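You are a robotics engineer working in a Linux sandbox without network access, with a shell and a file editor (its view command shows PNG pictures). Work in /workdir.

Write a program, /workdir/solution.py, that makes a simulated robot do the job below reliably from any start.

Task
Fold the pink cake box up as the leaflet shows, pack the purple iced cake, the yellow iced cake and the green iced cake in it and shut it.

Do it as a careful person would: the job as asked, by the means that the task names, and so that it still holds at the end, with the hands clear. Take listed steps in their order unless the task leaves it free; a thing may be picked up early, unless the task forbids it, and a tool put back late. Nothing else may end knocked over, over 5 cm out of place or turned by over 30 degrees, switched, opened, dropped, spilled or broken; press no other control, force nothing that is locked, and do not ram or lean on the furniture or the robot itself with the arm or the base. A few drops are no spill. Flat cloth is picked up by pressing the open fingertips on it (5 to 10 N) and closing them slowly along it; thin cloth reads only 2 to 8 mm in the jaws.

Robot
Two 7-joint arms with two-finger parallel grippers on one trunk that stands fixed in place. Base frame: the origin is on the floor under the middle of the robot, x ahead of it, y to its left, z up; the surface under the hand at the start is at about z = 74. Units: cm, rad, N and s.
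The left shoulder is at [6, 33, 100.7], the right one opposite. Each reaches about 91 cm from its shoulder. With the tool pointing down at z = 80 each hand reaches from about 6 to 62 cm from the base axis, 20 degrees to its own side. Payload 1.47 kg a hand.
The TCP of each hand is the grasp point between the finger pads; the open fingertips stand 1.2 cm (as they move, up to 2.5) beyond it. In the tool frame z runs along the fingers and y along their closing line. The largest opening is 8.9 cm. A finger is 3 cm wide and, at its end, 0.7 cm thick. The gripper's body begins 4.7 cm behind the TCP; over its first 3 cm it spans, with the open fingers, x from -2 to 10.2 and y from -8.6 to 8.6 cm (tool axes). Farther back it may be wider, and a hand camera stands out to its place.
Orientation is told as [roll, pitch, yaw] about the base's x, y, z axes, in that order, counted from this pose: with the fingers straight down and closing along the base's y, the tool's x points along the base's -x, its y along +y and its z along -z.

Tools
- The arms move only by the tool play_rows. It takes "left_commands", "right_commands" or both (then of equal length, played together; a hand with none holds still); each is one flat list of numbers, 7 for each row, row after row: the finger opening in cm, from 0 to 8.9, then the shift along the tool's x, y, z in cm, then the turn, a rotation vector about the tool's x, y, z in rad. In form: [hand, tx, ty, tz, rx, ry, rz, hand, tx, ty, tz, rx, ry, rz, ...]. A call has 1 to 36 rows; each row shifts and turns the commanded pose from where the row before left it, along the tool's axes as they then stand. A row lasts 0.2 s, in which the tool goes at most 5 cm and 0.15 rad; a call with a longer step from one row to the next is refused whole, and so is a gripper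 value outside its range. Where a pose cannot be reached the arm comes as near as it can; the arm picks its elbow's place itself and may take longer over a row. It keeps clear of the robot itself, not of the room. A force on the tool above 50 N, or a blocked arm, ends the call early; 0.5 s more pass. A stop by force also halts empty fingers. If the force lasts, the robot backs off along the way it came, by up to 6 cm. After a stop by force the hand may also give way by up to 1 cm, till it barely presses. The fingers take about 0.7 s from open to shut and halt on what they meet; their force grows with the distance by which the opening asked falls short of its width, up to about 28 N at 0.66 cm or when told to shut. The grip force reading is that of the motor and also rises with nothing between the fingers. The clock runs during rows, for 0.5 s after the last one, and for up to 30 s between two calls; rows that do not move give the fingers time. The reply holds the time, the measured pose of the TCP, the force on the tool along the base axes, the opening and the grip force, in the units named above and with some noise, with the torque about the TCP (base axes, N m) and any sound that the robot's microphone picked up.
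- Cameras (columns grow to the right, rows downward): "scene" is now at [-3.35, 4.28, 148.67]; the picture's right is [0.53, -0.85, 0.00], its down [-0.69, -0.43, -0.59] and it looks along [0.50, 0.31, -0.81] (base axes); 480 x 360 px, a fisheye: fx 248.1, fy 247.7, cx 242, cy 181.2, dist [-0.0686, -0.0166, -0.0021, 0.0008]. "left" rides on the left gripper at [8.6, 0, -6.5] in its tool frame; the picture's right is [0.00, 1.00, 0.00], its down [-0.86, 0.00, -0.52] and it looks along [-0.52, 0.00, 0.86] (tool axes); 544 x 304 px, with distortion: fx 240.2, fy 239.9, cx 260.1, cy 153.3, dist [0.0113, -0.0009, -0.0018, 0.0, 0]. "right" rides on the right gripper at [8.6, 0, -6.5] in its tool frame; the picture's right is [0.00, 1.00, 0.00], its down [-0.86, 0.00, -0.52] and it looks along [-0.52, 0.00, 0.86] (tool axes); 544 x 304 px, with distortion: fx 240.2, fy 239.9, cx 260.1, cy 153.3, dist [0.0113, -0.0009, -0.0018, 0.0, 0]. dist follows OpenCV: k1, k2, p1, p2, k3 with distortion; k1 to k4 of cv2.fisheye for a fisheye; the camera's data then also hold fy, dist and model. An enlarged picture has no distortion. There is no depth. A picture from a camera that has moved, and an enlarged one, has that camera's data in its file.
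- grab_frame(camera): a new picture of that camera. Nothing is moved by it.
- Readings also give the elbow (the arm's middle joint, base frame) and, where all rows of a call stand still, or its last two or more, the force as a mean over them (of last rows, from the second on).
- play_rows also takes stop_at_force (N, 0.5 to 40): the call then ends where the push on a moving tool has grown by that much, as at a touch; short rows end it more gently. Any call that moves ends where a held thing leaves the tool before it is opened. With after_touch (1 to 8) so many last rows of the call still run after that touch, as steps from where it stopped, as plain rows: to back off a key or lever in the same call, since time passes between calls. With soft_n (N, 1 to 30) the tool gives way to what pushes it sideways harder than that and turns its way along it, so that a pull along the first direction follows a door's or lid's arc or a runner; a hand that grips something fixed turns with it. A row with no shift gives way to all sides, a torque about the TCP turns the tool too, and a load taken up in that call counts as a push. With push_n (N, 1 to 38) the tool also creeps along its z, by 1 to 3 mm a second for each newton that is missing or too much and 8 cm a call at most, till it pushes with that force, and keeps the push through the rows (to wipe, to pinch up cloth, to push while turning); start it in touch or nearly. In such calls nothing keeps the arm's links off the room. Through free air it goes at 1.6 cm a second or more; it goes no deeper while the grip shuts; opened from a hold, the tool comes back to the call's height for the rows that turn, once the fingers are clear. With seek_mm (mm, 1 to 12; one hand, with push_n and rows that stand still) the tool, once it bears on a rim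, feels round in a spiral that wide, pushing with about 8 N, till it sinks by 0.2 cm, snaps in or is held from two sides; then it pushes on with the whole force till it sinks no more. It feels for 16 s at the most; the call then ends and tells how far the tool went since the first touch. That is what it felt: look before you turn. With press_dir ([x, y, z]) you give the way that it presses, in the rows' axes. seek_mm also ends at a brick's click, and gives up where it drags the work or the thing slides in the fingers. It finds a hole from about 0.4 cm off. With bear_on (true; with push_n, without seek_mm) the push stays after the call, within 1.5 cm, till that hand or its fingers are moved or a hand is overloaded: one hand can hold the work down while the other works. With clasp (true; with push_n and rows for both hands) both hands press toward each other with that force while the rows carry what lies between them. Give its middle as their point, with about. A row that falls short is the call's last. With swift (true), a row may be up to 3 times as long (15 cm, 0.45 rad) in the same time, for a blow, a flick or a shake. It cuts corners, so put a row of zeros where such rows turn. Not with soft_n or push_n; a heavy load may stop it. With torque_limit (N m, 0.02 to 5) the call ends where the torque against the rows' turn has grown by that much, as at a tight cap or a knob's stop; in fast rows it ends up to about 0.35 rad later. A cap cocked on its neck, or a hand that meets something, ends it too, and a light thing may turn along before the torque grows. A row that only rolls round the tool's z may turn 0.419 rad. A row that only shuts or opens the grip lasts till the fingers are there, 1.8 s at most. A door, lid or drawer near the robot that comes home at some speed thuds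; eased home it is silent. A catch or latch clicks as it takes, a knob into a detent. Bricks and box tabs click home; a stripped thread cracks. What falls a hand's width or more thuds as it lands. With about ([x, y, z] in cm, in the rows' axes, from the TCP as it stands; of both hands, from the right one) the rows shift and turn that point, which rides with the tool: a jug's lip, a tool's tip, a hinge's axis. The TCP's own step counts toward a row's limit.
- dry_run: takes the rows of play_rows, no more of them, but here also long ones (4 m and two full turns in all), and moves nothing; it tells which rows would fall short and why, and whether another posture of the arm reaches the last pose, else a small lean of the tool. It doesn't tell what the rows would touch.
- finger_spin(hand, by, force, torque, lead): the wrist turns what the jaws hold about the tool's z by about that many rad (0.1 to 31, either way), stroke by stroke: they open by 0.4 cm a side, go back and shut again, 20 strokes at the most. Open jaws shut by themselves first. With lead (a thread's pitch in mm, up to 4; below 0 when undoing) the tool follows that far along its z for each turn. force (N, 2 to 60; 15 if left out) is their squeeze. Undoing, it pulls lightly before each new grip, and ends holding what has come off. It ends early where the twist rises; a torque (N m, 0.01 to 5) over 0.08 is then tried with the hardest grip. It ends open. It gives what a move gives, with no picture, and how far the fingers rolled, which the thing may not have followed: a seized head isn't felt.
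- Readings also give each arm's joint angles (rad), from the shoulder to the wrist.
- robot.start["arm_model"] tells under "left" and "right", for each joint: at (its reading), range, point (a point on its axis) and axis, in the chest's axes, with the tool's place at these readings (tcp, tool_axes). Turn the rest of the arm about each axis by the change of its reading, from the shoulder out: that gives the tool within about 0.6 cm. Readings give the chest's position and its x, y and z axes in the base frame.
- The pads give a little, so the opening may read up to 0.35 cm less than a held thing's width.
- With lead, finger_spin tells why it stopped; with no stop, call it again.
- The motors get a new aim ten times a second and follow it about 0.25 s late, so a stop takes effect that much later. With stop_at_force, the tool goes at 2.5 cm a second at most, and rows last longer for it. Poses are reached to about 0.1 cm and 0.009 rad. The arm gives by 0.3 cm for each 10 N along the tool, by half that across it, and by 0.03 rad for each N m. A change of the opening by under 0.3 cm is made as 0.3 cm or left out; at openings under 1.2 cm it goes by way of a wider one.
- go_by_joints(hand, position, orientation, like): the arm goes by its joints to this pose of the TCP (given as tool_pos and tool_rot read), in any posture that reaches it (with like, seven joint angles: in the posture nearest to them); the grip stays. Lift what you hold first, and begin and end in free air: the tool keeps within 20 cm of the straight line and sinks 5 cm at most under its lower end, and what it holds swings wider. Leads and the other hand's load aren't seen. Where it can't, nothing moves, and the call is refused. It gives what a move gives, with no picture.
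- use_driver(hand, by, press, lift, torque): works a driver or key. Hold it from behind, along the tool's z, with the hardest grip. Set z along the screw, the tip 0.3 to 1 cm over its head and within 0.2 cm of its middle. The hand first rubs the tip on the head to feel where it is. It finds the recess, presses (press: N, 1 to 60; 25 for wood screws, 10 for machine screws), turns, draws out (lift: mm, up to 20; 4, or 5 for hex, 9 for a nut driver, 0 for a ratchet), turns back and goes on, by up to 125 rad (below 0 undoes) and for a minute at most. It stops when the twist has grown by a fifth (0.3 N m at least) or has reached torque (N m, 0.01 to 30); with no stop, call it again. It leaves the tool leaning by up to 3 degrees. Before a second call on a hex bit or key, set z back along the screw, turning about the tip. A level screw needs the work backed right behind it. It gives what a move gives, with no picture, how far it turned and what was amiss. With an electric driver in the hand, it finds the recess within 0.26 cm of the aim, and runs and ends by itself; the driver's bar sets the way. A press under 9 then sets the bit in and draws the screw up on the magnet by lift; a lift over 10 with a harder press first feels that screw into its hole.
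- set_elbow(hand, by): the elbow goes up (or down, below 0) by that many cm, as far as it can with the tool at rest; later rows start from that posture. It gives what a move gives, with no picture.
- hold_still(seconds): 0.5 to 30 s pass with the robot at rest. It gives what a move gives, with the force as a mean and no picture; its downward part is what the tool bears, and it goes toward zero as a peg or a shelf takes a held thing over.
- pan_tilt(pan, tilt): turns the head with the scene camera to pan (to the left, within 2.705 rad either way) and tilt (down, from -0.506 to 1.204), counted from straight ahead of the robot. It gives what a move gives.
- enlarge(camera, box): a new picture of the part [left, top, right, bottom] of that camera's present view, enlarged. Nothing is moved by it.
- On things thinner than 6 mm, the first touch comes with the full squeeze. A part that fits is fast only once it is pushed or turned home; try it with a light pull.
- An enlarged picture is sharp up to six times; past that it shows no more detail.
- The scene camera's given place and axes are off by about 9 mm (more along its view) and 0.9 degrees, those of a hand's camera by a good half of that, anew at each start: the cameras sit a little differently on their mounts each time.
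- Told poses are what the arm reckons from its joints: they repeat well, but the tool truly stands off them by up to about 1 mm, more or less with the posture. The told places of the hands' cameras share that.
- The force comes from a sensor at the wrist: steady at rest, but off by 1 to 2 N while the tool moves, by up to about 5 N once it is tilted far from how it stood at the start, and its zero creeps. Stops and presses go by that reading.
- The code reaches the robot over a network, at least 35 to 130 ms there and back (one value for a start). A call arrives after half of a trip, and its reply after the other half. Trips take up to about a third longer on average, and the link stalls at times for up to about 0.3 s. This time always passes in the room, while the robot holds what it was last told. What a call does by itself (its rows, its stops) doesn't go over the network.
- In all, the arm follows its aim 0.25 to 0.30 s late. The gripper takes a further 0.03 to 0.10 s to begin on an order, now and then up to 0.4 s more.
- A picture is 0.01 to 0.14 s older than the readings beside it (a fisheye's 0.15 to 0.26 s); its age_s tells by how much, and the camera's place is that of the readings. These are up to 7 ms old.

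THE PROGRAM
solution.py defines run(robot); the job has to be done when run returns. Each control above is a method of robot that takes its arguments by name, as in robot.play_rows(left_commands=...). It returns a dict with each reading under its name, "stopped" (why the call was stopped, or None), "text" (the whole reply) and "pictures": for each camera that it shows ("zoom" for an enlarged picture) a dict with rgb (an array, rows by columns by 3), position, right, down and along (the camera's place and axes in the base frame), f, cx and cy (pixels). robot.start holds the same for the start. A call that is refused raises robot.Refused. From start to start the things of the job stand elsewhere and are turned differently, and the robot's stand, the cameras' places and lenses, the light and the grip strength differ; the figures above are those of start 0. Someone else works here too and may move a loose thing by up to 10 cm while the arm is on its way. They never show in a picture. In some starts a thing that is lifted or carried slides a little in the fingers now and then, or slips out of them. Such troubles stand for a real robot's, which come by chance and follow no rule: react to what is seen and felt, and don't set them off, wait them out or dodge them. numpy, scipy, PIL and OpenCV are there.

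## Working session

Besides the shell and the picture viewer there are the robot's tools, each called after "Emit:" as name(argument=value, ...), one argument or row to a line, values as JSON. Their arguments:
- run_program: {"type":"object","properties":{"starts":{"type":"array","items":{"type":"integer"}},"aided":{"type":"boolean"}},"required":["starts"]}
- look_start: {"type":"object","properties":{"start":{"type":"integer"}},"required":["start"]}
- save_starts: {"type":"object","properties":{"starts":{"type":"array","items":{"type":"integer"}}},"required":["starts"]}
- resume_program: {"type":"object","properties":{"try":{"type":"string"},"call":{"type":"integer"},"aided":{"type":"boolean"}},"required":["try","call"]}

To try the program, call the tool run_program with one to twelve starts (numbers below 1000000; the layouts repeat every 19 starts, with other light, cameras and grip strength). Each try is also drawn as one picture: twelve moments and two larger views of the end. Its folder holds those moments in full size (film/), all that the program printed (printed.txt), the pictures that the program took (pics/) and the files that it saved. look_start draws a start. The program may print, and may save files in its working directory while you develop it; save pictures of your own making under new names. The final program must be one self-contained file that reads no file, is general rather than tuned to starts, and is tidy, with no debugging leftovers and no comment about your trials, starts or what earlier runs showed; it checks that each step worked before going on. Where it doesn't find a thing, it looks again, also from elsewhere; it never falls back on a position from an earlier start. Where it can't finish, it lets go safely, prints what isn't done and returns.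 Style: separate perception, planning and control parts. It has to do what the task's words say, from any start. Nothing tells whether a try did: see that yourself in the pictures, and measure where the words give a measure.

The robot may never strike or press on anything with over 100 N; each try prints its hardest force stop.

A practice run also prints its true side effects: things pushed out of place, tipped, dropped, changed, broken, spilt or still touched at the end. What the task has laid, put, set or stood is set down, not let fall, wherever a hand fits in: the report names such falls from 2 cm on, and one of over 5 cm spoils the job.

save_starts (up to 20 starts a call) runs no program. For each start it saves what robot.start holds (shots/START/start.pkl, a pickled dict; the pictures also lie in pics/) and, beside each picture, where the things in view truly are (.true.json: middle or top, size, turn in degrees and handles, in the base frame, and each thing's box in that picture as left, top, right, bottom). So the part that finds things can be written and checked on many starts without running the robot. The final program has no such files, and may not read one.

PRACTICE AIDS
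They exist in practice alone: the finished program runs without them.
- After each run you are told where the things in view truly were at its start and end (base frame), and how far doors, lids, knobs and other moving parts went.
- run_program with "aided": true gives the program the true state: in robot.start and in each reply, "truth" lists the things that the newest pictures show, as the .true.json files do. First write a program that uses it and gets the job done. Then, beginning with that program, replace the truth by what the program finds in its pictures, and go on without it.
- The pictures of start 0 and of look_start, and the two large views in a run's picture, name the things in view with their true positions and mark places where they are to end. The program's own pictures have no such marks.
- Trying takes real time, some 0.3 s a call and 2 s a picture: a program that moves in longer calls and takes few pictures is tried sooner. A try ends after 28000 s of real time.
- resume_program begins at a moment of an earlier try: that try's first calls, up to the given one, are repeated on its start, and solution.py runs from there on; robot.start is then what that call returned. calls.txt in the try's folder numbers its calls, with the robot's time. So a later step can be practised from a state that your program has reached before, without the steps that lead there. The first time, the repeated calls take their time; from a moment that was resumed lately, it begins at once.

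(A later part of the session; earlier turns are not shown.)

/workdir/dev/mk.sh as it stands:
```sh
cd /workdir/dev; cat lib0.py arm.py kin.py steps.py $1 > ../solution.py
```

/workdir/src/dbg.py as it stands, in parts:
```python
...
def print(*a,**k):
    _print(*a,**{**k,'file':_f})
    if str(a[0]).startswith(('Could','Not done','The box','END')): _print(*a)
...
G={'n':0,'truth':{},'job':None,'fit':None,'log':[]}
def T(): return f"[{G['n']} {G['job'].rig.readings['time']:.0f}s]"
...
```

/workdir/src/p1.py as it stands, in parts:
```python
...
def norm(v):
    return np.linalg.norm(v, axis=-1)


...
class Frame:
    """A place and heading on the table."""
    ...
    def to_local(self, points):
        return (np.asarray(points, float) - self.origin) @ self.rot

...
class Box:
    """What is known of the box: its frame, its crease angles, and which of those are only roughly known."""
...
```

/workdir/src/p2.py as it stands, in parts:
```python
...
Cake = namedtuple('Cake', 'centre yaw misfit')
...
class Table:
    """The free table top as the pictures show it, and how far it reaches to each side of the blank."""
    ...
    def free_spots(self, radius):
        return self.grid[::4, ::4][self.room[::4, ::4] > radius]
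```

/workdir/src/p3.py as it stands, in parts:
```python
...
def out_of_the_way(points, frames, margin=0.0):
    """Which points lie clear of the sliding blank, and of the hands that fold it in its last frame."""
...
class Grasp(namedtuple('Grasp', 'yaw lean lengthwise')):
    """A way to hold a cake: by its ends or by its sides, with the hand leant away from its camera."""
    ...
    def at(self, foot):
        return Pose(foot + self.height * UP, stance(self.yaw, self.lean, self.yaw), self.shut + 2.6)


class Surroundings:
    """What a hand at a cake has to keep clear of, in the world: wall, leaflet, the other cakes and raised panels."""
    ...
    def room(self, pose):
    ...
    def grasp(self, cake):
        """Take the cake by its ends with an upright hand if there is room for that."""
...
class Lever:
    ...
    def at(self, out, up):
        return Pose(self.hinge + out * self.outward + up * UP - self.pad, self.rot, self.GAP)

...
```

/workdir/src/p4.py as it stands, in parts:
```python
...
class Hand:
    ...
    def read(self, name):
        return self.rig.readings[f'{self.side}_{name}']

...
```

```bash
cd /workdir; cat src/mk.sh; ls src dev; cat src/dbg.py 2>/dev/null | head -150; cat dev/plan19.py
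```

```text
#!/bin/bash
# mk.sh            -> final ; mk.sh dbg 'PYCODE' ; mk.sh resume 'RUN RUN..' STEP 'PYCODE'
cd /workdir/src; cat p1.py p2.py p3.py p4.py p5.py > ../solution.py
if [ "$1" = dbg ]; then cat dbg.py >> ../solution.py; echo "$2" >> ../solution.py; fi
if [ "$1" = resume ]; then cat dbg.py >> ../solution.py
 for r in $2; do echo "STATES.append('$(cat ../runs/$r/state$3.txt)'); FIRST=$3" >> ../solution.py; echo $r $(grep "^STEP $3 " ../runs/$r/dbg.txt); done; echo "$4" >> ../solution.py; fi
python3 -m pyflakes ../solution.py 2>/dev/null | head; python3 -c "exec(open('/workdir/solution.py').read())"; wc -l ../solution.py
dev:
arm.py
cal.py
cam.py
creep.py
crop.py
d.py
e1.py
e10.py
e11.py
e12.py
e13.py
e14.py
e15.py
e16.py
e17.py
e18.py
e18_ok.py
e19.py
e2.py
e3.py
e4.py
e5.py
e6.py
e7.py
e8.py
e9.py
ed.py
flip.py
fore19.py
grips.py
held.py
keep
kin.py
lib0.py
logs.py
mk.sh
mont.py
plan19.py
post.py
roll.py
steps.py
tr.py

src:
dbg.py
mk.sh
p1.py
p2.py
p3.py
p4.py
p5.py


# ---- DEBUG (not part of the final program)
import pickle, base64, zlib, time, traceback, sys
_print=print; _t=open('trace.txt','w',buffering=1) if __name__!='__main__' else None; _f=open('dbg.txt','w',buffering=1) if __name__!='__main__' else None
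def print(*a,**k):
    _print(*a,**{**k,'file':_f})
    if str(a[0]).startswith(('Could','Not done','The box','END')): _print(*a)
np.set_printoptions(precision=2, suppress=True, linewidth=200)
TN={'near side':'left side','far side':'right side','near front ear':'left front ear','far front ear':'right front ear','near back ear':'left back ear','far back ear':'right back ear','near wing':'left lid wing','far wing':'right lid wing','flap':'lid flap'}
AB={'right side':'RS','left side':'LS','right front ear':'RFE','left front ear':'LFE','right back ear':'RBE','left back ear':'LBE','front wall':'FW','wall top':'WT','inner wall':'IW','back wall':'BW','lid':'LID','left lid wing':'LW','right lid wing':'RW','lid flap':'FL'}
G={'n':0,'truth':{},'job':None,'fit':None,'log':[]}
def T(): return f"[{G['n']} {G['job'].rig.readings['time']:.0f}s]"
def angs(only=None): return ' '.join(f"{v}={G['truth'][k]['now']:.0f}" for k,v in AB.items() if k in G['truth'] and (not only or v in only.split()) and abs(G['truth'][k]['now'])>0.5)
def boxerr(f):
    t=G['truth'].get('pink cake box')
    return f"at {f.origin} {f.yaw:.1f}"+(f" err {f.origin[:2]-t['centre'][:2]} {wrap(f.yaw-t['yaw']):.1f}" if t else '')
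_call=Rig.call
def call(self,control,**a):
    G['n']+=1; r=_call(self,control,**a)
    for t in r.get('truth') or []: G['truth'][t['name'].replace('pink cake box ','')]=t
    for ln in r.get('text','').split('\n'):
        if 'heard' in ln: print('   ',T(),ln)
    if r.get('stopped') and 'as much as was asked' not in r['stopped']: print('    STOP',T(),r['stopped'])
    for h in (LEFT,RIGHT):
        if h+'_contact_force' in r and norm(r[h+'_contact_force'])>40: print('    FORCE',T(),h,r[h+'_contact_force'])
    if control=='play_rows':
        for h in (LEFT,RIGHT):
            if h+'_commands' in a:
                H=self.hands[h]; m=H.pose(True); _print(T(),h[0],len(a[h+'_commands'])//7,m.tip,'d',m.tip-H.pose().tip,'g',round(m.gap,2),H.read('gripper_force'),'F',H.force(),'|',angs(TRACE),'|',np.array(H.read('joint angles')),H.read('elbow'),file=_t)
    if control in('play_rows','go_by_joints') and r['left_elbow'][1]>self.wall-13 and ('left_commands' in a or a.get('hand')==LEFT): print('    ELBOW',T(),control[0],len(a.get('left_commands',[]))//7,r['left_elbow'],round(self.wall),np.array(r['left_joint angles']))
    if control=='go_by_joints':
        e=np.abs(np.array(r[a['hand']+'_joint angles'])-a['like']).max()
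        if e>0.5: print('    posture',T(),np.array(a['like']),r[a['hand']+'_joint angles'])
    return r
Rig.call=call
_ua=Hand.update_aim
def ua(self,lost):
    a=self.aim; _ua(self,lost)
    if not lost and self.aim is not a: print('    SHORT',T(),self.side,self.aim[0]-a[0],round(Rotation.from_matrix(a[1].T@self.aim[1]).magnitude(),3),self.read('joint angles'))
Hand.update_aim=ua
def record(kind,box,pictures,**k):
    if KEEP: G['log'].append(dict(kind=kind,n=G['n'],frame=(*box.frame.origin,box.frame.yaw),angles=dict(box.angles),loose=set(box.loose),truth=dict(G['truth']),
        pics=[(p.camera.name,p.camera.cast.copy(),p.camera.error.copy(),{**p.data,'rgb':cv2.imencode('.png',np.asarray(p.data['rgb']))[1]}) for p in pictures],**k))
_fit=fit_box
def fit_box(box,pictures,calibrate=False,reaches=(1.2,0.5,0.3)):
    record('fit',box,pictures,calibrate=calibrate,reaches=reaches)
    r=_fit(box,pictures,calibrate,reaches); print('    fit',T(),''.join(p.camera.name[0] for p in pictures),f'{r[0]:.2f}/{r[1]}',boxerr(box.frame))
    if calibrate: print('      ',*[f"{c.name[0]} {np.degrees(c.error[:3])} {c.error[3:]} {c.cast}" for c in G['job'].rig.cameras.values()])
    return r
_mc=measure_crease
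def measure_crease(box,pictures,name,lo,hi):
    record('crease',box,pictures,name=name,lo=lo,hi=hi)
    a=_mc(box,pictures,name,lo,hi); t=G['truth'].get(TN.get(name,name)); print('    crease',name,a,'true',t and t['now']); return a
measure_crease=measure_crease
_sc=Job.see_cake
def sc(self,colour,pictures,near,reach):
    record('cake',self.box,pictures if reach<20 or colour=='purple' else [],colour=colour,near=near,reach=reach)
    r=_sc(self,colour,pictures,near,reach); c=self.cakes.get(colour); t=G['truth'].get(colour+' iced cake')
    if not r or reach<20 or (t and norm(c.centre[:2]-t['centre'][:2])>1): print('    cake',T(),colour,len(pictures),*((c.centre[:2],round(c.yaw),round(c.misfit,2)) if r else ('NONE',)),*(('err',c.centre[:2]-t['centre'][:2],round(wrap(c.yaw-t['yaw'],-90,180)),t['tilt']) if r and t else (t and t['centre'],)))
    return r
Job.see_cake=sc
_is=shows_cake
def shows_cake(picture,colour,point):
    record('share',G['job'].box,[picture],colour=colour,point=point)
    r=_is(picture,colour,point); t=G['truth'].get(colour+' iced cake'); print('    share',T(),colour,int(r),*((t['centre']-point,t['yaw'],t['tilt']) if t else ()),[G['job'].rig.readings[h+'_gripper_force'] for h in (LEFT,RIGHT)]); return r
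_mt=Job.map_table
def mt(self,pictures):
    record('table',self.box,pictures); _mt(self,pictures); t=self.table; print('    table',vec(t.front,t.far,t.right,t.left))
Job.map_table=mt
_hd=Hand.hold_down
def hd(self,*a,**k): _hd(self,*a,**k); print('    hold',T(),self.force(),self.strain)
Hand.hold_down=hd
_touch=Hand.touch
def touch(self,*a,**k):
    r=_touch(self,*a,**k)
    if VERBOSE: print('    touch',T(),self.side[0],self.pose(True).tip,self.force()-r)
    return r
Hand.touch=touch
def state(job):
    r=job.rig
    return base64.b64encode(zlib.compress(pickle.dumps(dict(n=G['n'],start={k:START[k] for k in('arm_model','chest position','chest axes')},frame=(*job.box.frame.origin,job.box.frame.yaw),angles=job.box.angles,loose=job.box.loose,
        cams={k:vars(c) for k,c in r.cameras.items()},wall=r.wall,hands={k:(h.aim,h.gap,h.strain) for k,h in r.hands.items()},readings={k:v for k,v in r.readings.items() if k not in('pictures','truth','arm_model')},
        cakes={k:tuple(c) for k,c in job.cakes.items()},goal=job.goal and tuple(job.goal.origin),hold=[k for k,v in globals().items() if v is job.hold and v is not None],
        table=job.table and {**vars(job.table),'grid':job.table.grid[::4,::4].astype('f4'),'room':job.table.room[::4,::4].round(1).astype('f2')},overview=r.overview and {**r.overview.data,'rgb':None})))).decode()
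def restore(robot,s):
    s=pickle.loads(zlib.decompress(base64.b64decode(s))); robot.start={**s['readings'],**s['start']}; job=Job(robot); r=job.rig; G['n']=s['n']
    job.box.frame=Frame(*s['frame']); job.box.angles=s['angles']; job.box.loose=s['loose']; r.wall=s['wall']
    for k,c in s['cams'].items(): vars(r.cameras[k]).update(c)
    for k,h in s['hands'].items(): r.hands[k].aim,r.hands[k].gap,r.hands[k].strain=h
    job.cakes={k:Cake(*c) for k,c in s['cakes'].items()}; job.goal=s['goal'] and Frame(*s['goal']); job.hold=globals()[s['hold'][0]] if s['hold'] else None
    if s['table']:
        job.table=Table.__new__(Table); vars(job.table).update(s['table'])
        for k in('grid','room'): setattr(job.table,k,getattr(job.table,k).astype(float).repeat(4,0).repeat(4,1))
    if s['overview']: r.overview=Picture({**s['overview'],'rgb':np.zeros((360,480,3),'u1')},r.cameras[SCENE])
    return job
def run(robot):
    global START
    STATE=STATES and min(STATES,key=lambda s:abs(pickle.loads(zlib.decompress(base64.b64decode(s)))['readings']['time']-robot.start['time']))
    job=restore(robot,STATE) if STATE else Job(robot); START=robot.start; G['job']=job; t0=time.time()
    steps=job.steps(); persist=job.persist; Job.ATTEMPTS=TRIES
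    def p(title,*a):
        i=[s[0] for s in steps].index(title); open(f'state{i}.txt','w').write(state(job))
        print(f'STEP {i}',T(),title,f'real {time.time()-t0:.0f} cpu {time.process_time():.0f}'); r=persist(title,*a); print('   =',angs()); return r
    job.persist=p; job.steps=lambda: steps[FIRST:LAST]
    try: (EXTRA(job) if EXTRA else job.run())
    except Exception: traceback.print_exc(file=sys.stdout); traceback.print_exc(file=_f)
    print('END',T(),f'real {time.time()-t0:.0f}')
    if KEEP: pickle.dump(G['log'],open('log.pkl','wb'))
STATES=[]; TRACE=None; FIRST=0; LAST=None; KEEP=True; VERBOSE=True; TRIES=Job.ATTEMPTS; EXTRA=None
_rr=Job.reach_round
def rr(self,colour,hand,grasp):
    S=self.surroundings(colour,hand); c=self.cakes[colour]
    print('    GRASP',T(),colour,round(grasp.yaw+180),grasp.lean,grasp.lengthwise,'room',round(S.room(grasp.at(c.centre)),1),'towall',round(self.table.wall-c.centre[1],1))
    r=_rr(self,colour,hand,grasp); q=np.array(hand.read('joint angles'))
    print('    DOWN',T(),r,hand.force(),q,'fore',round(self.table.wall-hand.arm.forward(q)[2][2:,1].max(),1)); return r
Job.reach_round=rr
exec(open('/workdir/dev/logs.py').read())
import json
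EY={0:(35,60),1:(35,60),3:(25,55),13:(25,55),5:(30,55),7:(35,55),9:(25,50),17:(25,50),18:(25,50),11:(30,60),12:(20,55),14:(25,60),15:(35,50),16:(25,65)}
SH={LEFT:vec(6,33,100.7),RIGHT:vec(6,-33,100.7)}
rng=np.random.default_rng(0)
for k in range(19):
    E,YL=EY.get(k,(30,50)); T={}
    for c in('scene','left','right'):
        for t in json.load(open(f'/workdir/shots/{k}/pics/000_{c}.true.json'))['things']: T.setdefault(t['name'],t)
    b=T['pink cake box']; f=Frame(*b['centre'][:2],74,b['yaw']); t=Table.__new__(Table); t.front,t.far,t.right,t.left=E-.4,E+48,YL-76.4,YL-.7; t.wall=t.left+1
    g=t.grid=plan_view(f.to_world(MIDDLE),60,70,.25); x,y=g[...,0],g[...,1]
    bl=(x<t.front)|(y>t.left)|((x>t.far)&(y>YL-50)&(y<YL-12))|(x>E+58)|((x>E+17)&(x<E+42)&(y<t.right)&(y>YL-95)); t.room=cv2.distanceTransform((~bl).astype('u1'),cv2.DIST_L2,5)*.25
    cakes={c:Cake(vec(*T[c+' iced cake']['centre'][:2],74),T[c+' iced cake']['yaw'],0) for c in CAKES}
    goal=work_frame(t,74); fr=slide_path(f,goal,t); out=f'{k} goal {goal.origin[:2].round()} n={len(fr)}'; t0=time.time()
    def one(c,frames):
        side=LEFT if cakes[c].centre[1]>frames[0].to_world(MIDDLE)[1] else RIGHT
        S=Surroundings(t,SH[side],Box(frames[0]),[v for o,v in cakes.items() if o!=c]); return S,S.grasp(cakes[c])
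    for c in CAKES:
        S,gr=one(c,fr)
        out+=f' | {c[0]} {gr.yaw+180:.0f}/{gr.lean}{"L" if gr.lengthwise else "S"} {S.room(gr.at(cakes[c].centre)):.1f}'
        if not out_of_the_way(cakes[c].centre,fr) or not gr.fits_tray:
            try: s=S.parking_spot(cakes[c],gr,fr); cakes[c]=cakes[c]._replace(centre=s); out+=f' -> {goal.to_local(s)[:2].round()}'
            except Trouble: out+=' NO SPOT'
    out+=' '+''.join('+' if one(c,[goal])[1].fits_tray else '-' for c in CAKES)
    st=first_stroke(fr); sp=slide_spots(st,t.wall); out+=' '+str([round(np.degrees(np.arccos(min(1,-slide_poses(st,sp[s],SH[s])[0].rot[2,2])))) for s in sp])
    print(out,round(time.time()-t0,1))
```

```bash
cd /workdir; cat >> src/dbg.py <<'E'
_ps=Surroundings.parking_spot
def ps(self,*a,**k):
    if KEEP: pickle.dump(dict(table={**vars(self.table)},cakes={c:tuple(v) for c,v in G['job'].cakes.items()},cake=tuple(a[0]),grasp=tuple(a[1]),frames=[(*f.origin,f.yaw) for f in a[2]],shoulder=self.shoulder,goal=tuple(G['job'].goal.origin)),open(f"park{G['n']}.pkl",'wb'))
    r=_ps(self,*a,**k); print('    PARK',T(),r); return r
Surroundings.parking_spot=ps
E
src/mk.sh dbg 'TRIES=2; VERBOSE=False; KEEP=True; LAST=2'; cat dev/logs.py
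```

```text
1916 ../solution.py
import pickle,glob,sys,time
exec(''.join(open(f'/workdir/src/p{i}.py').read() for i in (1,2,3)))
np.set_printoptions(precision=2,suppress=True,linewidth=200)
def entries(pattern,kind=None):
    for f in sorted(glob.glob(f'/workdir/runs/{pattern}/**/log.pkl',recursive=True)):
        for e in pickle.load(open(f,'rb')):
            if kind in (None,e['kind']): e['run']=f.split('/')[3]; yield e
def unpack(e):
    box=Box(Frame(*e['frame'])); box.angles=dict(e['angles']); box.loose=set(e['loose']); cams={}; pics=[]
    for name,cast,err,d in e['pics']:
        c=cams.setdefault(name,Camera(name)); c.cast,c.error=cast.copy(),err.copy()
        pics.append(Picture({**d,'rgb':cv2.imdecode(d['rgb'],1)},c))
    return box,pics
def tile(ims,cols,w,out='/tmp/a.png',labels=None):
    ims=[cv2.resize(np.clip(i,0,255).astype('u1'),(w,int(w*i.shape[0]/i.shape[1])),interpolation=cv2.INTER_AREA if i.shape[1]>w else cv2.INTER_CUBIC) for i in ims]; h=max(i.shape[0] for i in ims)
    ims=[np.pad(i,((0,h-i.shape[0]),(0,0),(0,0))) for i in ims]
    for i,l in zip(ims,labels or []): cv2.putText(i,l,(3,12),0,0.42,(255,255,0))
    while len(ims)%cols: ims.append(ims[0]*0)
    cv2.imwrite(out,np.vstack([np.hstack(ims[i:i+cols]) for i in range(0,len(ims),cols)])[...,::-1])
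```

Emit:
run_program(
  starts=[1051,6,25,44],
  aided=true,
)

```text
start 1051: the program ran to its end; ended at 384 s after 268 calls; force stops 0; side effects: none; picture: runs/092_start1051/film.png
truly, at the start (base frame, cm): pink cake box middle [56.5, 9.7, 74.1], turned -159.0 degrees; purple iced cake middle [36.2, 39.6, 75.2], turned 34.0 degrees; pink cake box inside top [56.6, 9.6, 74.3], turned -159.0 degrees; yellow iced cake middle [68.3, 29.7, 75.2], turned 112.0 degrees; green iced cake middle [42.4, -6.6, 75.2], turned -169.0 degrees; pink cake box right back ear middle [49.7, -2.4, 74.1], turned to 0.0 degrees (shut 90.0, open 0.0); pink cake box right side middle [46.5, 5.8, 74.1], turned to 0.0 degrees (shut 90.0, open 0.0); pink cake box right lid wing middle [53.8, -10.0, 74.1], turned to 0.0 degrees (shut 90.0, open 0.0); pink cake box inner wall middle [51.5, 22.5, 74.1], turned to 0.0 degrees (shut 90.0, open 0.0); pink cake box right front ear middle [43.2, 14.2, 74.1], turned to -0.0 degrees (shut 90.0, open 0.0); pink cake box wall top middle [52.4, 20.3, 74.1], turned to -0.0 degrees (shut 90.0, open 0.0); pink cake box back wall middle [59.7, 1.5, 74.1], turned to -0.0 degrees (shut 90.0, open 0.0); pink cake box front wall middle [53.3, 17.9, 74.1], turned to -0.0 degrees (shut 90.0, open 0.0); pink cake box left front ear middle [63.3, 22.1, 74.1], turned to -0.0 degrees (shut 90.0, open 0.0); pink cake box lid middle [62.8, -6.2, 74.1], turned to -0.0 degrees (shut 90.0, open 0.0); pink cake box lid flap middle [65.6, -13.5, 74.1], turned to 0.0 degrees (shut 90.0, open 0.0)
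truly, at the end (base frame, cm): pink cake box middle [47.2, 2.5, 74.2], turned -2.0 degrees; purple iced cake middle [36.2, 39.6, 75.2], turned 34.0 degrees; pink cake box inside top [47.2, 2.6, 74.3], turned -2.0 degrees; yellow iced cake middle [64.6, 36.6, 75.2], turned 112.0 degrees; green iced cake middle [36.5, -19.5, 75.2], turned -169.0 degrees; pink cake box lid flap middle [48.2, 27.4, 74.1], turned to 0.0 degrees (shut 90.0, open 0.0); pink cake box lid middle [47.9, 19.6, 74.2], turned to -0.0 degrees (shut 90.0, open 0.0); pink cake box inner wall middle [46.7, -11.3, 74.2], turned to 0.1 degrees (shut 90.0, open 0.0); pink cake box left lid wing middle [38.1, 20.2, 74.2], turned to 0.2 degrees (shut 90.0, open 0.0); napkin middle [58.0, -34.4, 75.9], its own corners [[56.6, -37.1, 74.0], [47.5, -32.7, 74.1], [56.8, -25.9, 74.6], [70.9, -41.5, 74.1]], 24% lying open; pink cake box wall top middle [46.8, -8.8, 74.2], turned to -0.1 degrees (shut 90.0, open 0.0); pink cake box right lid wing middle [57.7, 19.5, 74.2], turned to 0.2 degrees (shut 90.0, open 0.0); pink cake box front wall middle [46.9, -6.4, 74.2], turned to -0.0 degrees (shut 90.0, open 0.0); pink cake box left front ear middle [36.1, -6.1, 74.2], turned to 0.2 degrees (shut 90.0, open 0.0); pink cake box back wall middle [47.5, 11.3, 74.2], turned to 0.0 degrees (shut 90.0, open 0.0); pink cake box right front ear middle [57.6, -7.0, 74.2], turned to 0.1 degrees (shut 90.0, open 0.0)
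truly, parts that move: pink cake box right back ear turns from 90 (shut) to 0 (open) degrees: 0 at the start, 0 to 0.4 on the way, 0.4 at the end; pink cake box right side turns from 90 (shut) to 0 (open) degrees: 0 at the start, -0.1 to 0.1 on the way, 0.1 at the end; pink cake box right lid wing turns from 90 (shut) to 0 (open) degrees: 0 at the start, 0 to 0.2 on the way, 0.2 at the end; pink cake box inner wall turns from 90 (shut) to 0 (open) degrees: 0 at the start, 0 to 0.2 on the way, 0.1 at the end; pink cake box right front ear turns from 90 (shut) to 0 (open) degrees: -0 at the start, -0 to 0.3 on the way, 0.1 at the end; pink cake box wall top turns from 90 (shut) to 0 (open) degrees: -0 at the start, -0.1 to -0 on the way, -0.1 at the end; pink cake box back wall turns from 90 (shut) to 0 (open) degrees: -0 at the start, -0 to -0 on the way, 0 at the end; pink cake box front wall turns from 90 (shut) to 0 (open) degrees: -0 at the start, -0.1 to 0.1 on the way, -0 at the end
The box is folded, packed and shut.
END [268 384s] real 444

start 6: the program ran to its end; ended at 367 s after 257 calls; force stops 0; side effects: none; picture: runs/092_start6/film.png
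truly, at the start (base frame, cm): pink cake box middle [56.5, 9.7, 74.1], turned -159.0 degrees; purple iced cake middle [36.2, 39.6, 75.2], turned 34.0 degrees; pink cake box inside top [56.6, 9.6, 74.3], turned -159.0 degrees; yellow iced cake middle [68.3, 29.7, 75.2], turned 112.0 degrees; green iced cake middle [42.4, -6.6, 75.2], turned -169.0 degrees; pink cake box right back ear middle [49.7, -2.4, 74.1], turned to 0.0 degrees (shut 90.0, open 0.0); pink cake box right side middle [46.5, 5.8, 74.1], turned to 0.0 degrees (shut 90.0, open 0.0); pink cake box inner wall middle [51.5, 22.5, 74.1], turned to 0.0 degrees (shut 90.0, open 0.0); pink cake box right lid wing middle [53.8, -10.0, 74.1], turned to 0.0 degrees (shut 90.0, open 0.0); pink cake box wall top middle [52.4, 20.3, 74.1], turned to -0.0 degrees (shut 90.0, open 0.0); pink cake box front wall middle [53.3, 17.9, 74.1], turned to -0.0 degrees (shut 90.0, open 0.0); pink cake box right front ear middle [43.2, 14.2, 74.1], turned to -0.0 degrees (shut 90.0, open 0.0); pink cake box back wall middle [59.7, 1.5, 74.1], turned to -0.0 degrees (shut 90.0, open 0.0); pink cake box left front ear middle [63.3, 22.1, 74.1], turned to -0.0 degrees (shut 90.0, open 0.0); pink cake box lid middle [62.8, -6.2, 74.1], turned to -0.0 degrees (shut 90.0, open 0.0); pink cake box lid flap middle [65.6, -13.5, 74.1], turned to 0.0 degrees (shut 90.0, open 0.0)
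truly, at the end (base frame, cm): pink cake box middle [47.3, 2.4, 74.2], turned -3.0 degrees; purple iced cake middle [36.2, 39.6, 75.2], turned 34.0 degrees; pink cake box inside top [47.3, 2.6, 74.3], turned -3.0 degrees; yellow iced cake middle [64.6, 36.7, 75.2], turned 112.0 degrees; green iced cake middle [37.6, -19.6, 75.2], turned -169.0 degrees; pink cake box lid flap middle [48.6, 27.4, 74.2], turned to 0.0 degrees (shut 90.0, open 0.0); pink cake box inner wall middle [46.6, -11.3, 74.2], turned to 0.1 degrees (shut 90.0, open 0.0); pink cake box lid middle [48.2, 19.5, 74.2], turned to 0.0 degrees (shut 90.0, open 0.0); pink cake box left lid wing middle [38.4, 20.3, 74.2], turned to 0.1 degrees (shut 90.0, open 0.0); napkin middle [58.0, -34.4, 75.9], its own corners [[56.6, -37.1, 74.0], [47.5, -32.7, 74.1], [56.8, -25.9, 74.6], [70.9, -41.5, 74.1]], 24% lying open; pink cake box wall top middle [46.8, -8.9, 74.2], turned to -0.1 degrees (shut 90.0, open 0.0); pink cake box front wall middle [46.9, -6.4, 74.2], turned to -0.0 degrees (shut 90.0, open 0.0); pink cake box right lid wing middle [58.0, 19.3, 74.2], turned to 0.2 degrees (shut 90.0, open 0.0); pink cake box left front ear middle [36.1, -6.1, 74.2], turned to 0.2 degrees (shut 90.0, open 0.0); pink cake box back wall middle [47.8, 11.2, 74.1], turned to 0.0 degrees (shut 90.0, open 0.0); pink cake box right front ear middle [57.7, -7.2, 74.2], turned to 0.1 degrees (shut 90.0, open 0.0)
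truly, parts that move: pink cake box right back ear turns from 90 (shut) to 0 (open) degrees: 0 at the start, 0 to 0.3 on the way, 0.3 at the end; pink cake box right side turns from 90 (shut) to 0 (open) degrees: 0 at the start, -0.1 to 0 on the way, 0 at the end; pink cake box inner wall turns from 90 (shut) to 0 (open) degrees: 0 at the start, 0 to 0.2 on the way, 0.1 at the end; pink cake box right lid wing turns from 90 (shut) to 0 (open) degrees: 0 at the start, 0 to 0.2 on the way, 0.2 at the end; pink cake box wall top turns from 90 (shut) to 0 (open) degrees: -0 at the start, -0.2 to -0 on the way, -0.1 at the end; pink cake box front wall turns from 90 (shut) to 0 (open) degrees: -0 at the start, -0 to 0.1 on the way, -0 at the end; pink cake box right front ear turns from 90 (shut) to 0 (open) degrees: -0 at the start, -0 to 0.2 on the way, 0.1 at the end; pink cake box back wall turns from 90 (shut) to 0 (open) degrees: -0 at the start, -0 to -0 on the way, 0 at the end
The box is folded, packed and shut.
END [257 367s] real 428

start 25: the program ran to its end; ended at 121 s after 99 calls; force stops 0; side effects: none; picture: runs/092_start25/film.png
truly, at the start (base frame, cm): pink cake box middle [56.5, 9.8, 74.1], turned -159.0 degrees; purple iced cake middle [36.2, 39.6, 75.2], turned 34.0 degrees; pink cake box inside top [56.6, 9.6, 74.3], turned -159.0 degrees; yellow iced cake middle [68.3, 29.7, 75.2], turned 112.0 degrees; green iced cake middle [42.4, -6.6, 75.2], turned -169.0 degrees; pink cake box inner wall middle [51.5, 22.6, 74.1], turned to 0.0 degrees (shut 90.0, open 0.0); pink cake box wall top middle [52.4, 20.3, 74.1], turned to -0.0 degrees (shut 90.0, open 0.0); pink cake box front wall middle [53.3, 18.0,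 74.1], turned to -0.0 degrees (shut 90.0, open 0.0); pink cake box right front ear middle [43.2, 14.2, 74.1], turned to -0.0 degrees (shut 90.0, open 0.0); pink cake box right back ear middle [49.7, -2.3, 74.1], turned to 0.0 degrees (shut 90.0, open 0.0); pink cake box right side middle [46.5, 5.8, 74.1], turned to 0.0 degrees (shut 90.0, open 0.0); pink cake box left front ear middle [63.3, 22.1, 74.1], turned to -0.0 degrees (shut 90.0, open 0.0); pink cake box right lid wing middle [53.8, -10.0, 74.1], turned to 0.0 degrees (shut 90.0, open 0.0); pink cake box back wall middle [59.7, 1.5, 74.1], turned to -0.0 degrees (shut 90.0, open 0.0); pink cake box lid middle [62.8, -6.2, 74.1], turned to -0.0 degrees (shut 90.0, open 0.0); pink cake box left side middle [66.6, 13.7, 74.1], turned to 0.0 degrees (shut 90.0, open 0.0)
truly, at the end (base frame, cm): pink cake box middle [56.5, 9.7, 74.1], turned -159.0 degrees; purple iced cake middle [36.2, 39.6, 75.2], turned 34.0 degrees; pink cake box inside top [56.6, 9.6, 74.3], turned -159.0 degrees; yellow iced cake middle [68.2, 29.7, 75.2], turned 112.0 degrees; green iced cake middle [42.4, -6.6, 75.2], turned -169.0 degrees; pink cake box left front ear middle [63.3, 22.1, 74.2], turned to -0.0 degrees (shut 90.0, open 0.0); pink cake box left side middle [66.6, 13.7, 74.2], turned to 0.0 degrees (shut 90.0, open 0.0); napkin middle [58.1, -34.4, 75.9], its own corners [[56.6, -37.1, 74.0], [47.6, -32.7, 74.1], [56.8, -25.9, 74.6], [70.9, -41.4, 74.1]], 24% lying open; pink cake box inner wall middle [51.5, 22.6, 74.2], turned to -0.0 degrees (shut 90.0, open 0.0); pink cake box wall top middle [52.4, 20.3, 74.2], turned to -0.0 degrees (shut 90.0, open 0.0); pink cake box front wall middle [53.3, 18.0, 74.1], turned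 to -0.0 degrees (shut 90.0, open 0.0); pink cake box right lid wing middle [53.8, -10.0, 74.2], turned to -0.0 degrees (shut 90.0, open 0.0); pink cake box left back ear middle [69.8, 5.5, 74.2], turned to 0.0 degrees (shut 90.0, open 0.0); pink cake box right front ear middle [43.2, 14.2, 74.2], turned to -0.0 degrees (shut 90.0, open 0.0); pink cake box lid flap middle [65.7, -13.5, 74.1], turned to 0.0 degrees (shut 90.0, open 0.0); pink cake box back wall middle [59.8, 1.5, 74.2], turned to 0.0 degrees (shut 90.0, open 0.0)
truly, parts that move: pink cake box inner wall turns from 90 (shut) to 0 (open) degrees: 0 at the start, 0 to 0 on the way, -0 at the end; pink cake box wall top turns from 90 (shut) to 0 (open) degrees: -0 at the start, -0 to -0 on the way, -0 at the end; pink cake box front wall turns from 90 (shut) to 0 (open) degrees: -0 at the start, -0 to -0 on the way, -0 at the end; pink cake box right front ear turns from 90 (shut) to 0 (open) degrees: -0 at the start, -0 to -0 on the way, -0 at the end; pink cake box right back ear turns from 90 (shut) to 0 (open) degrees: 0 at the start, 0 to 0 on the way, 0 at the end; pink cake box right side turns from 90 (shut) to 0 (open) degrees: 0 at the start, 0 to 0 on the way, 0 at the end; pink cake box left front ear turns from 90 (shut) to 0 (open) degrees: -0 at the start, -0 to -0 on the way, -0 at the end; pink cake box right lid wing turns from 90 (shut) to 0 (open) degrees: 0 at the start, 0 to 0 on the way, -0 at the end
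Could not slide the blank into place: there is no free spot for a cake
Could not slide the blank into place: there is no free spot for a cake
Not done: slide the blank into place
END [99 121s] real 131

start 44: the program ran to its end; ended at 131 s after 98 calls; force stops 0; side effects: none; picture: runs/092_start44/film.png
truly, at the start (base frame, cm): pink cake box middle [56.5, 9.8, 74.1], turned -159.0 degrees; purple iced cake middle [36.2, 39.6, 75.2], turned 34.0 degrees; pink cake box inside top [56.6, 9.6, 74.3], turned -159.0 degrees; yellow iced cake middle [68.3, 29.7, 75.2], turned 112.0 degrees; green iced cake middle [42.4, -6.6, 75.2], turned -169.0 degrees; pink cake box inner wall middle [51.5, 22.6, 74.1], turned to 0.0 degrees (shut 90.0, open 0.0); pink cake box wall top middle [52.4, 20.3, 74.1], turned to -0.0 degrees (shut 90.0, open 0.0); pink cake box front wall middle [53.3, 18.0, 74.1], turned to -0.0 degrees (shut 90.0, open 0.0); pink cake box right front ear middle [43.2, 14.2, 74.1], turned to -0.0 degrees (shut 90.0, open 0.0); pink cake box right lid wing middle [53.8, -10.0, 74.1], turned to 0.0 degrees (shut 90.0, open 0.0); pink cake box right back ear middle [49.7, -2.3, 74.1], turned to 0.0 degrees (shut 90.0, open 0.0); pink cake box left front ear middle [63.3, 22.1, 74.1], turned to -0.0 degrees (shut 90.0, open 0.0); pink cake box lid middle [62.8, -6.2, 74.1], turned to -0.0 degrees (shut 90.0, open 0.0); pink cake box back wall middle [59.7, 1.5, 74.1], turned to -0.0 degrees (shut 90.0, open 0.0); pink cake box right side middle [46.5, 5.8, 74.1], turned to 0.0 degrees (shut 90.0, open 0.0); pink cake box lid flap middle [65.6, -13.5, 74.1], turned to 0.0 degrees (shut 90.0, open 0.0)
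truly, at the end (base frame, cm): pink cake box middle [56.5, 9.7, 74.1], turned -159.0 degrees; purple iced cake middle [36.2, 39.6, 75.2], turned 34.0 degrees; pink cake box inside top [56.6, 9.6, 74.3], turned -159.0 degrees; yellow iced cake middle [68.2, 29.6, 75.2], turned 112.0 degrees; green iced cake middle [42.4, -6.6, 75.2], turned -169.0 degrees; pink cake box left front ear middle [63.3, 22.1, 74.2], turned to -0.0 degrees (shut 90.0, open 0.0); pink cake box left side middle [66.6, 13.7, 74.2], turned to 0.0 degrees (shut 90.0, open 0.0); napkin middle [58.1, -34.4, 75.9], its own corners [[56.6, -37.1, 74.0], [47.6, -32.7, 74.1], [56.8, -25.9, 74.6], [70.9, -41.4, 74.1]], 24% lying open; pink cake box inner wall middle [51.5, 22.6, 74.1], turned to -0.0 degrees (shut 90.0, open 0.0); pink cake box wall top middle [52.4, 20.3, 74.2], turned to -0.0 degrees (shut 90.0, open 0.0); pink cake box front wall middle [53.3, 18.0, 74.1], turned to -0.0 degrees (shut 90.0, open 0.0); pink cake box right lid wing middle [53.8, -10.0, 74.2], turned to 0.0 degrees (shut 90.0, open 0.0); pink cake box left back ear middle [69.8, 5.5, 74.2], turned to 0.0 degrees (shut 90.0, open 0.0); pink cake box right front ear middle [43.2, 14.2, 74.2], turned to -0.0 degrees (shut 90.0, open 0.0); pink cake box lid flap middle [65.7, -13.5, 74.1], turned to -0.0 degrees (shut 90.0, open 0.0); pink cake box back wall middle [59.8, 1.5, 74.1], turned to 0.0 degrees (shut 90.0, open 0.0)
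truly, parts that move: pink cake box inner wall turns from 90 (shut) to 0 (open) degrees: 0 at the start, 0 to 0 on the way, -0 at the end; pink cake box wall top turns from 90 (shut) to 0 (open) degrees: -0 at the start, -0 to -0 on the way, -0 at the end; pink cake box front wall turns from 90 (shut) to 0 (open) degrees: -0 at the start, -0 to -0 on the way, -0 at the end; pink cake box right front ear turns from 90 (shut) to 0 (open) degrees: -0 at the start, -0 to -0 on the way, -0 at the end; pink cake box right lid wing turns from 90 (shut) to 0 (open) degrees: 0 at the start, 0 to 0 on the way, 0 at the end; pink cake box right back ear turns from 90 (shut) to 0 (open) degrees: 0 at the start, 0 to 0 on the way, 0 at the end; pink cake box left front ear turns from 90 (shut) to 0 (open) degrees: -0 at the start, -0 to -0 on the way, -0 at the end; pink cake box lid turns from 90 (shut) to 0 (open) degrees: -0 at the start, -0 to -0 on the way, -0 at the end
Could not slide the blank into place: there is no free spot for a cake
Could not slide the blank into place: there is no free spot for a cake
Not done: slide the blank into place
END [98 131s] real 135
```

```bash
cd /workdir; for r in 1051 6 25 44; do echo == $r; grep -E "table|GRASP|PARK|DOWN|Could" runs/092_start$r/dbg.txt; done; ls runs/092_start25
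cat > dev/park.py <<'E'
exec(open('/workdir/dev/logs.py').read())
def load(f):
    d=pickle.load(open(f,'rb')); t=Table.__new__(Table); vars(t).update(d['table'])
    return t,{c:Cake(*v) for c,v in d['cakes'].items()},Cake(*d['cake']),Grasp(*d['grasp']),[Frame(*f) for f in d['frames']],d['shoulder']
if __name__=='__main__':
  for f in sorted(glob.glob('/workdir/runs/092_*/park*.pkl')):
    t,cakes,cake,gr,fr,sh=load(f)
    if sh[1]<0: continue
    S=Surroundings(t,sh,Box(fr[0]),[v for v in cakes.values() if norm(v.centre-cake.centre)>1])
    spots=t.free_spots(6); spots=spots[out_of_the_way(spots,fr,1.5)&(fr[-1].to_local(spots)[:,1]*sh[1]>0)]
    print(f[14:],gr,len(spots),spots[:,:2].min(0),spots[:,:2].max(0))
    rows=[]
    for s in spots:
        if norm(s-S.cakes).min()>8:
            l=S.grasp(cake._replace(centre=s)); rows.append((*s[:2],S.room(gr.at(s)),l.fits_tray,S.room(l.at(s))))
    rows=np.array(rows); print('  now>1:',(rows[:,2]>1).sum(),' fits:',rows[:,3].sum(),'both',((rows[:,2]>1)&(rows[:,3]>0)).sum()); print(rows[np.argsort(-np.minimum(rows[:,2],rows[:,4])-10*rows[:,3])[:3]])
E
python3 dev/park.py
```

```text
== 1051
    table [ 29.58  76.58 -26.9   49.35]
    table [ 29.59  76.84 -26.95  49.3 ]
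    GRASP [50 72s] yellow 21 24 True room 2.0 towall 20.6
    DOWN [56 77s] True [ 0.06 -0.13 -0.2 ] [ 0.16  0.62 -0.11  1.95 -0.51  0.22  0.92] fore 20.0
    PARK [63 84s] [64.59 36.55 73.92]
    GRASP [77 100s] green -78 0 True room 25.4 towall 56.9
    DOWN [80 103s] False [-0.07 -0.19  0.  ] [0.62 0.25 0.01 2.32 0.   0.57 1.99] fore 56.9
    GRASP [87 109s] green -78 0 True room 31.4 towall 64.1
    DOWN [93 114s] True [-0.22 -0.02 -0.1 ] [ 0.56  0.1  -0.    2.64  0.    0.4   1.92] fore 64.0
    PARK [99 121s] [ 36.59 -19.45  73.92]
== 6
    table [ 29.85  76.85 -26.89  49.36]
    table [ 29.58  76.83 -26.85  49.4 ]
    GRASP [50 72s] yellow 21 24 True room 2.0 towall 20.7
    DOWN [56 78s] True [-0.04 -0.09  0.1 ] [ 0.16  0.62 -0.11  1.95 -0.53  0.23  0.95] fore 20.1
    PARK [62 84s] [64.58 36.65 73.98]
    GRASP [76 99s] green -78 0 True room 25.3 towall 56.8
    DOWN [82 105s] True [-0.02 -0.32 -0.3 ] [ 0.62  0.31  0.02  2.32 -0.02  0.52  2.01] fore 56.7
    PARK [88 111s] [ 37.58 -19.35  73.98]
== 25
    table [ 29.78  76.78 -26.64  49.11]
    table [ 29.51  76.76 -26.6   48.9 ]
    GRASP [50 69s] yellow 20 24 True room 2.0 towall 20.2
    DOWN [56 75s] True [0.13 0.06 0.6 ] [ 0.16  0.62 -0.12  1.95 -0.51  0.22  0.92] fore 19.7
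Could not slide the blank into place: there is no free spot for a cake
    GRASP [80 99s] yellow 22 24 True room 2.1 towall 20.3
    DOWN [86 104s] True [-0.13 -0.06  0.4 ] [ 0.18  0.62 -0.13  1.96 -0.51  0.22  0.94] fore 19.9
Could not slide the blank into place: there is no free spot for a cake
== 44
    table [ 29.84  76.84 -26.66  49.09]
    table [ 29.82  76.82 -26.88  48.87]
    GRASP [50 75s] yellow 21 24 True room 2.0 towall 20.2
    DOWN [56 81s] True [ 0.02 -0.22  0.4 ] [ 0.18  0.62 -0.13  1.95 -0.49  0.22  0.91] fore 19.9
Could not slide the blank into place: there is no free spot for a cake
    GRASP [80 108s] yellow 21 24 True room 2.1 towall 20.2
    DOWN [86 114s] True [ 0.24 -0.2   0.4 ] [ 0.15  0.62 -0.1   1.95 -0.56  0.23  0.97] fore 19.4
Could not slide the blank into place: there is no free spot for a cake
calls.txt
dbg.txt
film
film.png
log.pkl
park62.pkl
park93.pkl
pics
printed.txt
solution.py
state0.txt
state1.txt
trace.txt
092_start1051/park63.pkl Grasp(yaw=np.float64(-159.08075716655293), lean=24, lengthwise=True) 399 [36.59 36.55] [92.59 42.55]
  now>1: 25  fits: 77.0 both 21
[[44.59 36.55  1.26  1.    2.25]
 [45.59 36.55  1.25  1.    3.24]
 [46.59 36.55  1.25  1.    3.91]]
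092_start25/park62.pkl Grasp(yaw=np.float64(-159.66404871597078), lean=24, lengthwise=True) 399 [36.51 36.65] [92.51 42.65]
  now>1: 0  fits: 63.0 both 0
[[44.51 36.65  0.75  1.    2.25]
 [45.51 36.65  0.75  1.    3.23]
 [46.51 36.65  0.74  1.    3.43]]
092_start25/park93.pkl Grasp(yaw=np.float64(-158.45978805671092), lean=24, lengthwise=True) 399 [36.51 36.65] [92.51 42.65]
  now>1: 0  fits: 63.0 both 0
[[44.51 36.65  0.84  1.    2.21]
 [45.51 36.65  0.83  1.    3.19]
 [46.51 36.65  0.83  1.    3.43]]
092_start44/park62.pkl Grasp(yaw=np.float64(-158.99747722573755), lean=24, lengthwise=True) 399 [36.57 36.62] [92.57 42.62]
  now>1: 0  fits: 63.0 both 0
[[44.57 36.62  0.79  1.    2.37]
 [45.57 36.62  0.79  1.    3.35]
 [46.57 36.62  0.79  1.    3.43]]
092_start44/park92.pkl Grasp(yaw=np.float64(-158.7566830504292), lean=24, lengthwise=True) 399 [36.57 36.62] [92.57 42.62]
  now>1: 0  fits: 63.0 both 0
[[44.57 36.62  0.81  1.    2.38]
 [45.57 36.62  0.81  1.    3.36]
 [46.57 36.62  0.81  1.    3.43]]
092_start6/park62.pkl Grasp(yaw=np.float64(-159.03941262804665), lean=24, lengthwise=True) 399 [36.58 36.65] [92.58 42.65]
  now>1: 25  fits: 78.0 both 21
[[44.58 36.65  1.29  1.    2.12]
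 [45.58 36.65  1.29  1.    3.11]
 [46.58 36.65  1.28  1.    3.93]]
```

```bash
cd /workdir; awk -F'[][ ]' '$2>=55 && $2<=72' runs/092_start1051/trace.txt | cut -c1-200; sed -n '150,200p' runs/091_start1051/calls.txt | tr '\n' ';'; ls runs/091_start1051/pics/*.png | tail -8; cat dev/fore19.py | head -30
```

```text
[57 79s] l 5 [-18.22 -14.35   0.97] d [0.02 0.07 0.06] g 5.48 1.3 F [-0.02 -0.32  0.5 ] |  | [ 0.17  0.6  -0.12  1.97 -0.51  0.22  0.93] [26.71, 30.08, 121.9]
[58 80s] l 1 [-18.22 -14.35   0.97] d [0.02 0.07 0.06] g 5.48 1.6 F [ 0.21 -0.3   0.1 ] |  | [ 0.17  0.6  -0.12  1.97 -0.51  0.23  0.93] [26.71, 30.08, 121.9]
[59 81s] l 3 [-18.2  -14.43   3.9 ] d [ 0.04 -0.01 -0.01] g 5.48 1.7 F [ 0.08 -0.35 -0.8 ] |  | [ 0.15  0.53 -0.09  1.98 -0.49  0.28  0.89] [25.18, 30.6, 123.29]
[64 86s] l 4 [-17.33 -22.2    3.94] d [-0.02 -0.05  0.03] g 5.48 1.5 F [ 0.06 -0.13 -0.7 ] |  | [ 0.02  0.44 -0.09  2.15 -0.49  0.18  0.77] [23.11, 33.21, 125.1]
[69 91s] l 5 [-17.32 -22.14   1.92] d [-0.01  0.    0.01] g 5.48 1.5 F [ 0.24 -0.2  -0.5 ] |  | [ 0.04  0.49 -0.13  2.14 -0.51  0.13  0.8 ] [24.39, 32.9, 124.1]
[70 92s] l 3 [-17.38 -22.23   0.93] d [-0.06 -0.09  0.12] g 5.48 1.2 F [ 0.13 -0.48  1.2 ] |  | [ 0.06  0.52 -0.15  2.13 -0.52  0.1   0.81] [25.0, 32.7, 123.61]
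[71 94s] l 6 [-17.32 -22.11   8.97] d [-0.    0.04 -0.03] g 6.96 0.0 F [ 0.09 -0.04 -0.3 ] |  | [-0.03  0.33 -0.03  2.14 -0.41  0.29  0.68] [20.4, 33.6, 126.7]
150 174.9 s play_rows;151 176.1 s play_rows;152 177.2 s hold_still;153 178.3 s hold_still;154 179.4 s hold_still;155 179.4 s grab_frame;156 180.6 s hold_still;157 181.7 s hold_still;158 184.3 s play_rows;159 185.5 s play_rows;160 187.6 s play_rows;161 188.8 s play_rows;162 190.3 s go_by_joints;163 191.2 s play_rows;164 192.3 s hold_still;165 192.3 s grab_frame;166 193.4 s hold_still;167 193.5 s grab_frame;168 193.6 s enlarge;169 193.7 s grab_frame;170 194.8 s play_rows;171 196.6 s go_by_joints;172 197.6 s hold_still;173 197.7 s grab_frame;174 199.3 s play_rows;175 200.4 s hold_still;176 200.5 s grab_frame;177 202.3 s play_rows;178 203.4 s hold_still;179 203.5 s grab_frame;180 205.1 s play_rows;181 206.4 s play_rows;182 207.4 s hold_still;183 208.5 s hold_still;184 209.6 s hold_still;185 209.7 s grab_frame;186 212.4 s play_rows;187 213.5 s hold_still;188 214.5 s hold_still;189 215.6 s hold_still;190 215.7 s grab_frame;191 217.1 s play_rows;192 218.4 s play_rows;193 220.5 s play_rows;194 221.9 s play_rows;195 222.9 s go_by_joints;196 224.3 s play_rows;runs/091_start1051/pics/190_right.png
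runs/091_start1051/pics/191_zoom.png
runs/091_start1051/pics/192_scene.png
runs/091_start1051/pics/196_left.png
runs/091_start1051/pics/199_left.png
runs/091_start1051/pics/202_left.png
runs/091_start1051/pics/209_left.png
runs/091_start1051/pics/214_left.png
exec(open('/workdir/dev/logs.py').read())
import json
EY={0:(35,60),1:(35,60),3:(25,55),13:(25,55),5:(30,55),7:(35,55),9:(25,50),17:(25,50),18:(25,50),11:(30,60),12:(20,55),14:(25,60),15:(35,50),16:(25,65)}
A=Arm(pickle.load(open('/workdir/shots/9/start.pkl','rb')),LEFT)
for k in range(19):
    E,YL=EY.get(k,(30,50)); T={}
    for c in('scene','left','right'):
        for t in json.load(open(f'/workdir/shots/{k}/pics/000_{c}.true.json'))['things']: T.setdefault(t['name'],t)
    b=T['pink cake box']; f=Frame(*b['centre'][:2],74,b['yaw']); t=Table.__new__(Table); t.front,t.far,t.right,t.left=E-.4,E+48,YL-76.4,YL-.7; t.wall=t.left+1
    cakes={c:Cake(vec(*T[c+' iced cake']['centre'][:2],74),T[c+' iced cake']['yaw'],0) for c in CAKES}
    for c in CAKES:
        if YL-cakes[c].centre[1]>16: continue
        S=Surroundings(t,A.shoulder,Box(f),[v for o,v in cakes.items() if o!=c]); gr=S.grasp(cakes[c]); p=gr.at(cakes[c].centre)
        q=A.posture(p.tip-tip_length(p.gap)*p.rot[:,2],p.rot,A.zero,t.wall,True)
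        pts=A.forward(q)[2]; st=wrist(p)+CARRY*UP-A.shoulder; cr=np.cross(p.rot[:,2],np.cross(st/norm(st)-1.8*UP,p.rot[:,2])); fa=wrist(p)-7.6*cr/norm(cr); body=p.tip+S.BODY@p.rot.T
        print(k,c,f'{cakes[c].centre[0]:.0f} towall {YL-cakes[c].centre[1]:.1f} {gr.yaw+180:.0f}/{gr.lean}{"L" if gr.lengthwise else "S"} room {S.room(p):.1f} body {t.wall-body[:,1].max():.1f} fore {t.wall-10.5-fa[1]:.1f} true {t.wall-10.5-pts[4,1]:.1f} elbow {t.wall-pts[3,1]:.1f} q5,6 {q[4:6]} sw {np.degrees(A.swivel(q)):.0f}')
```

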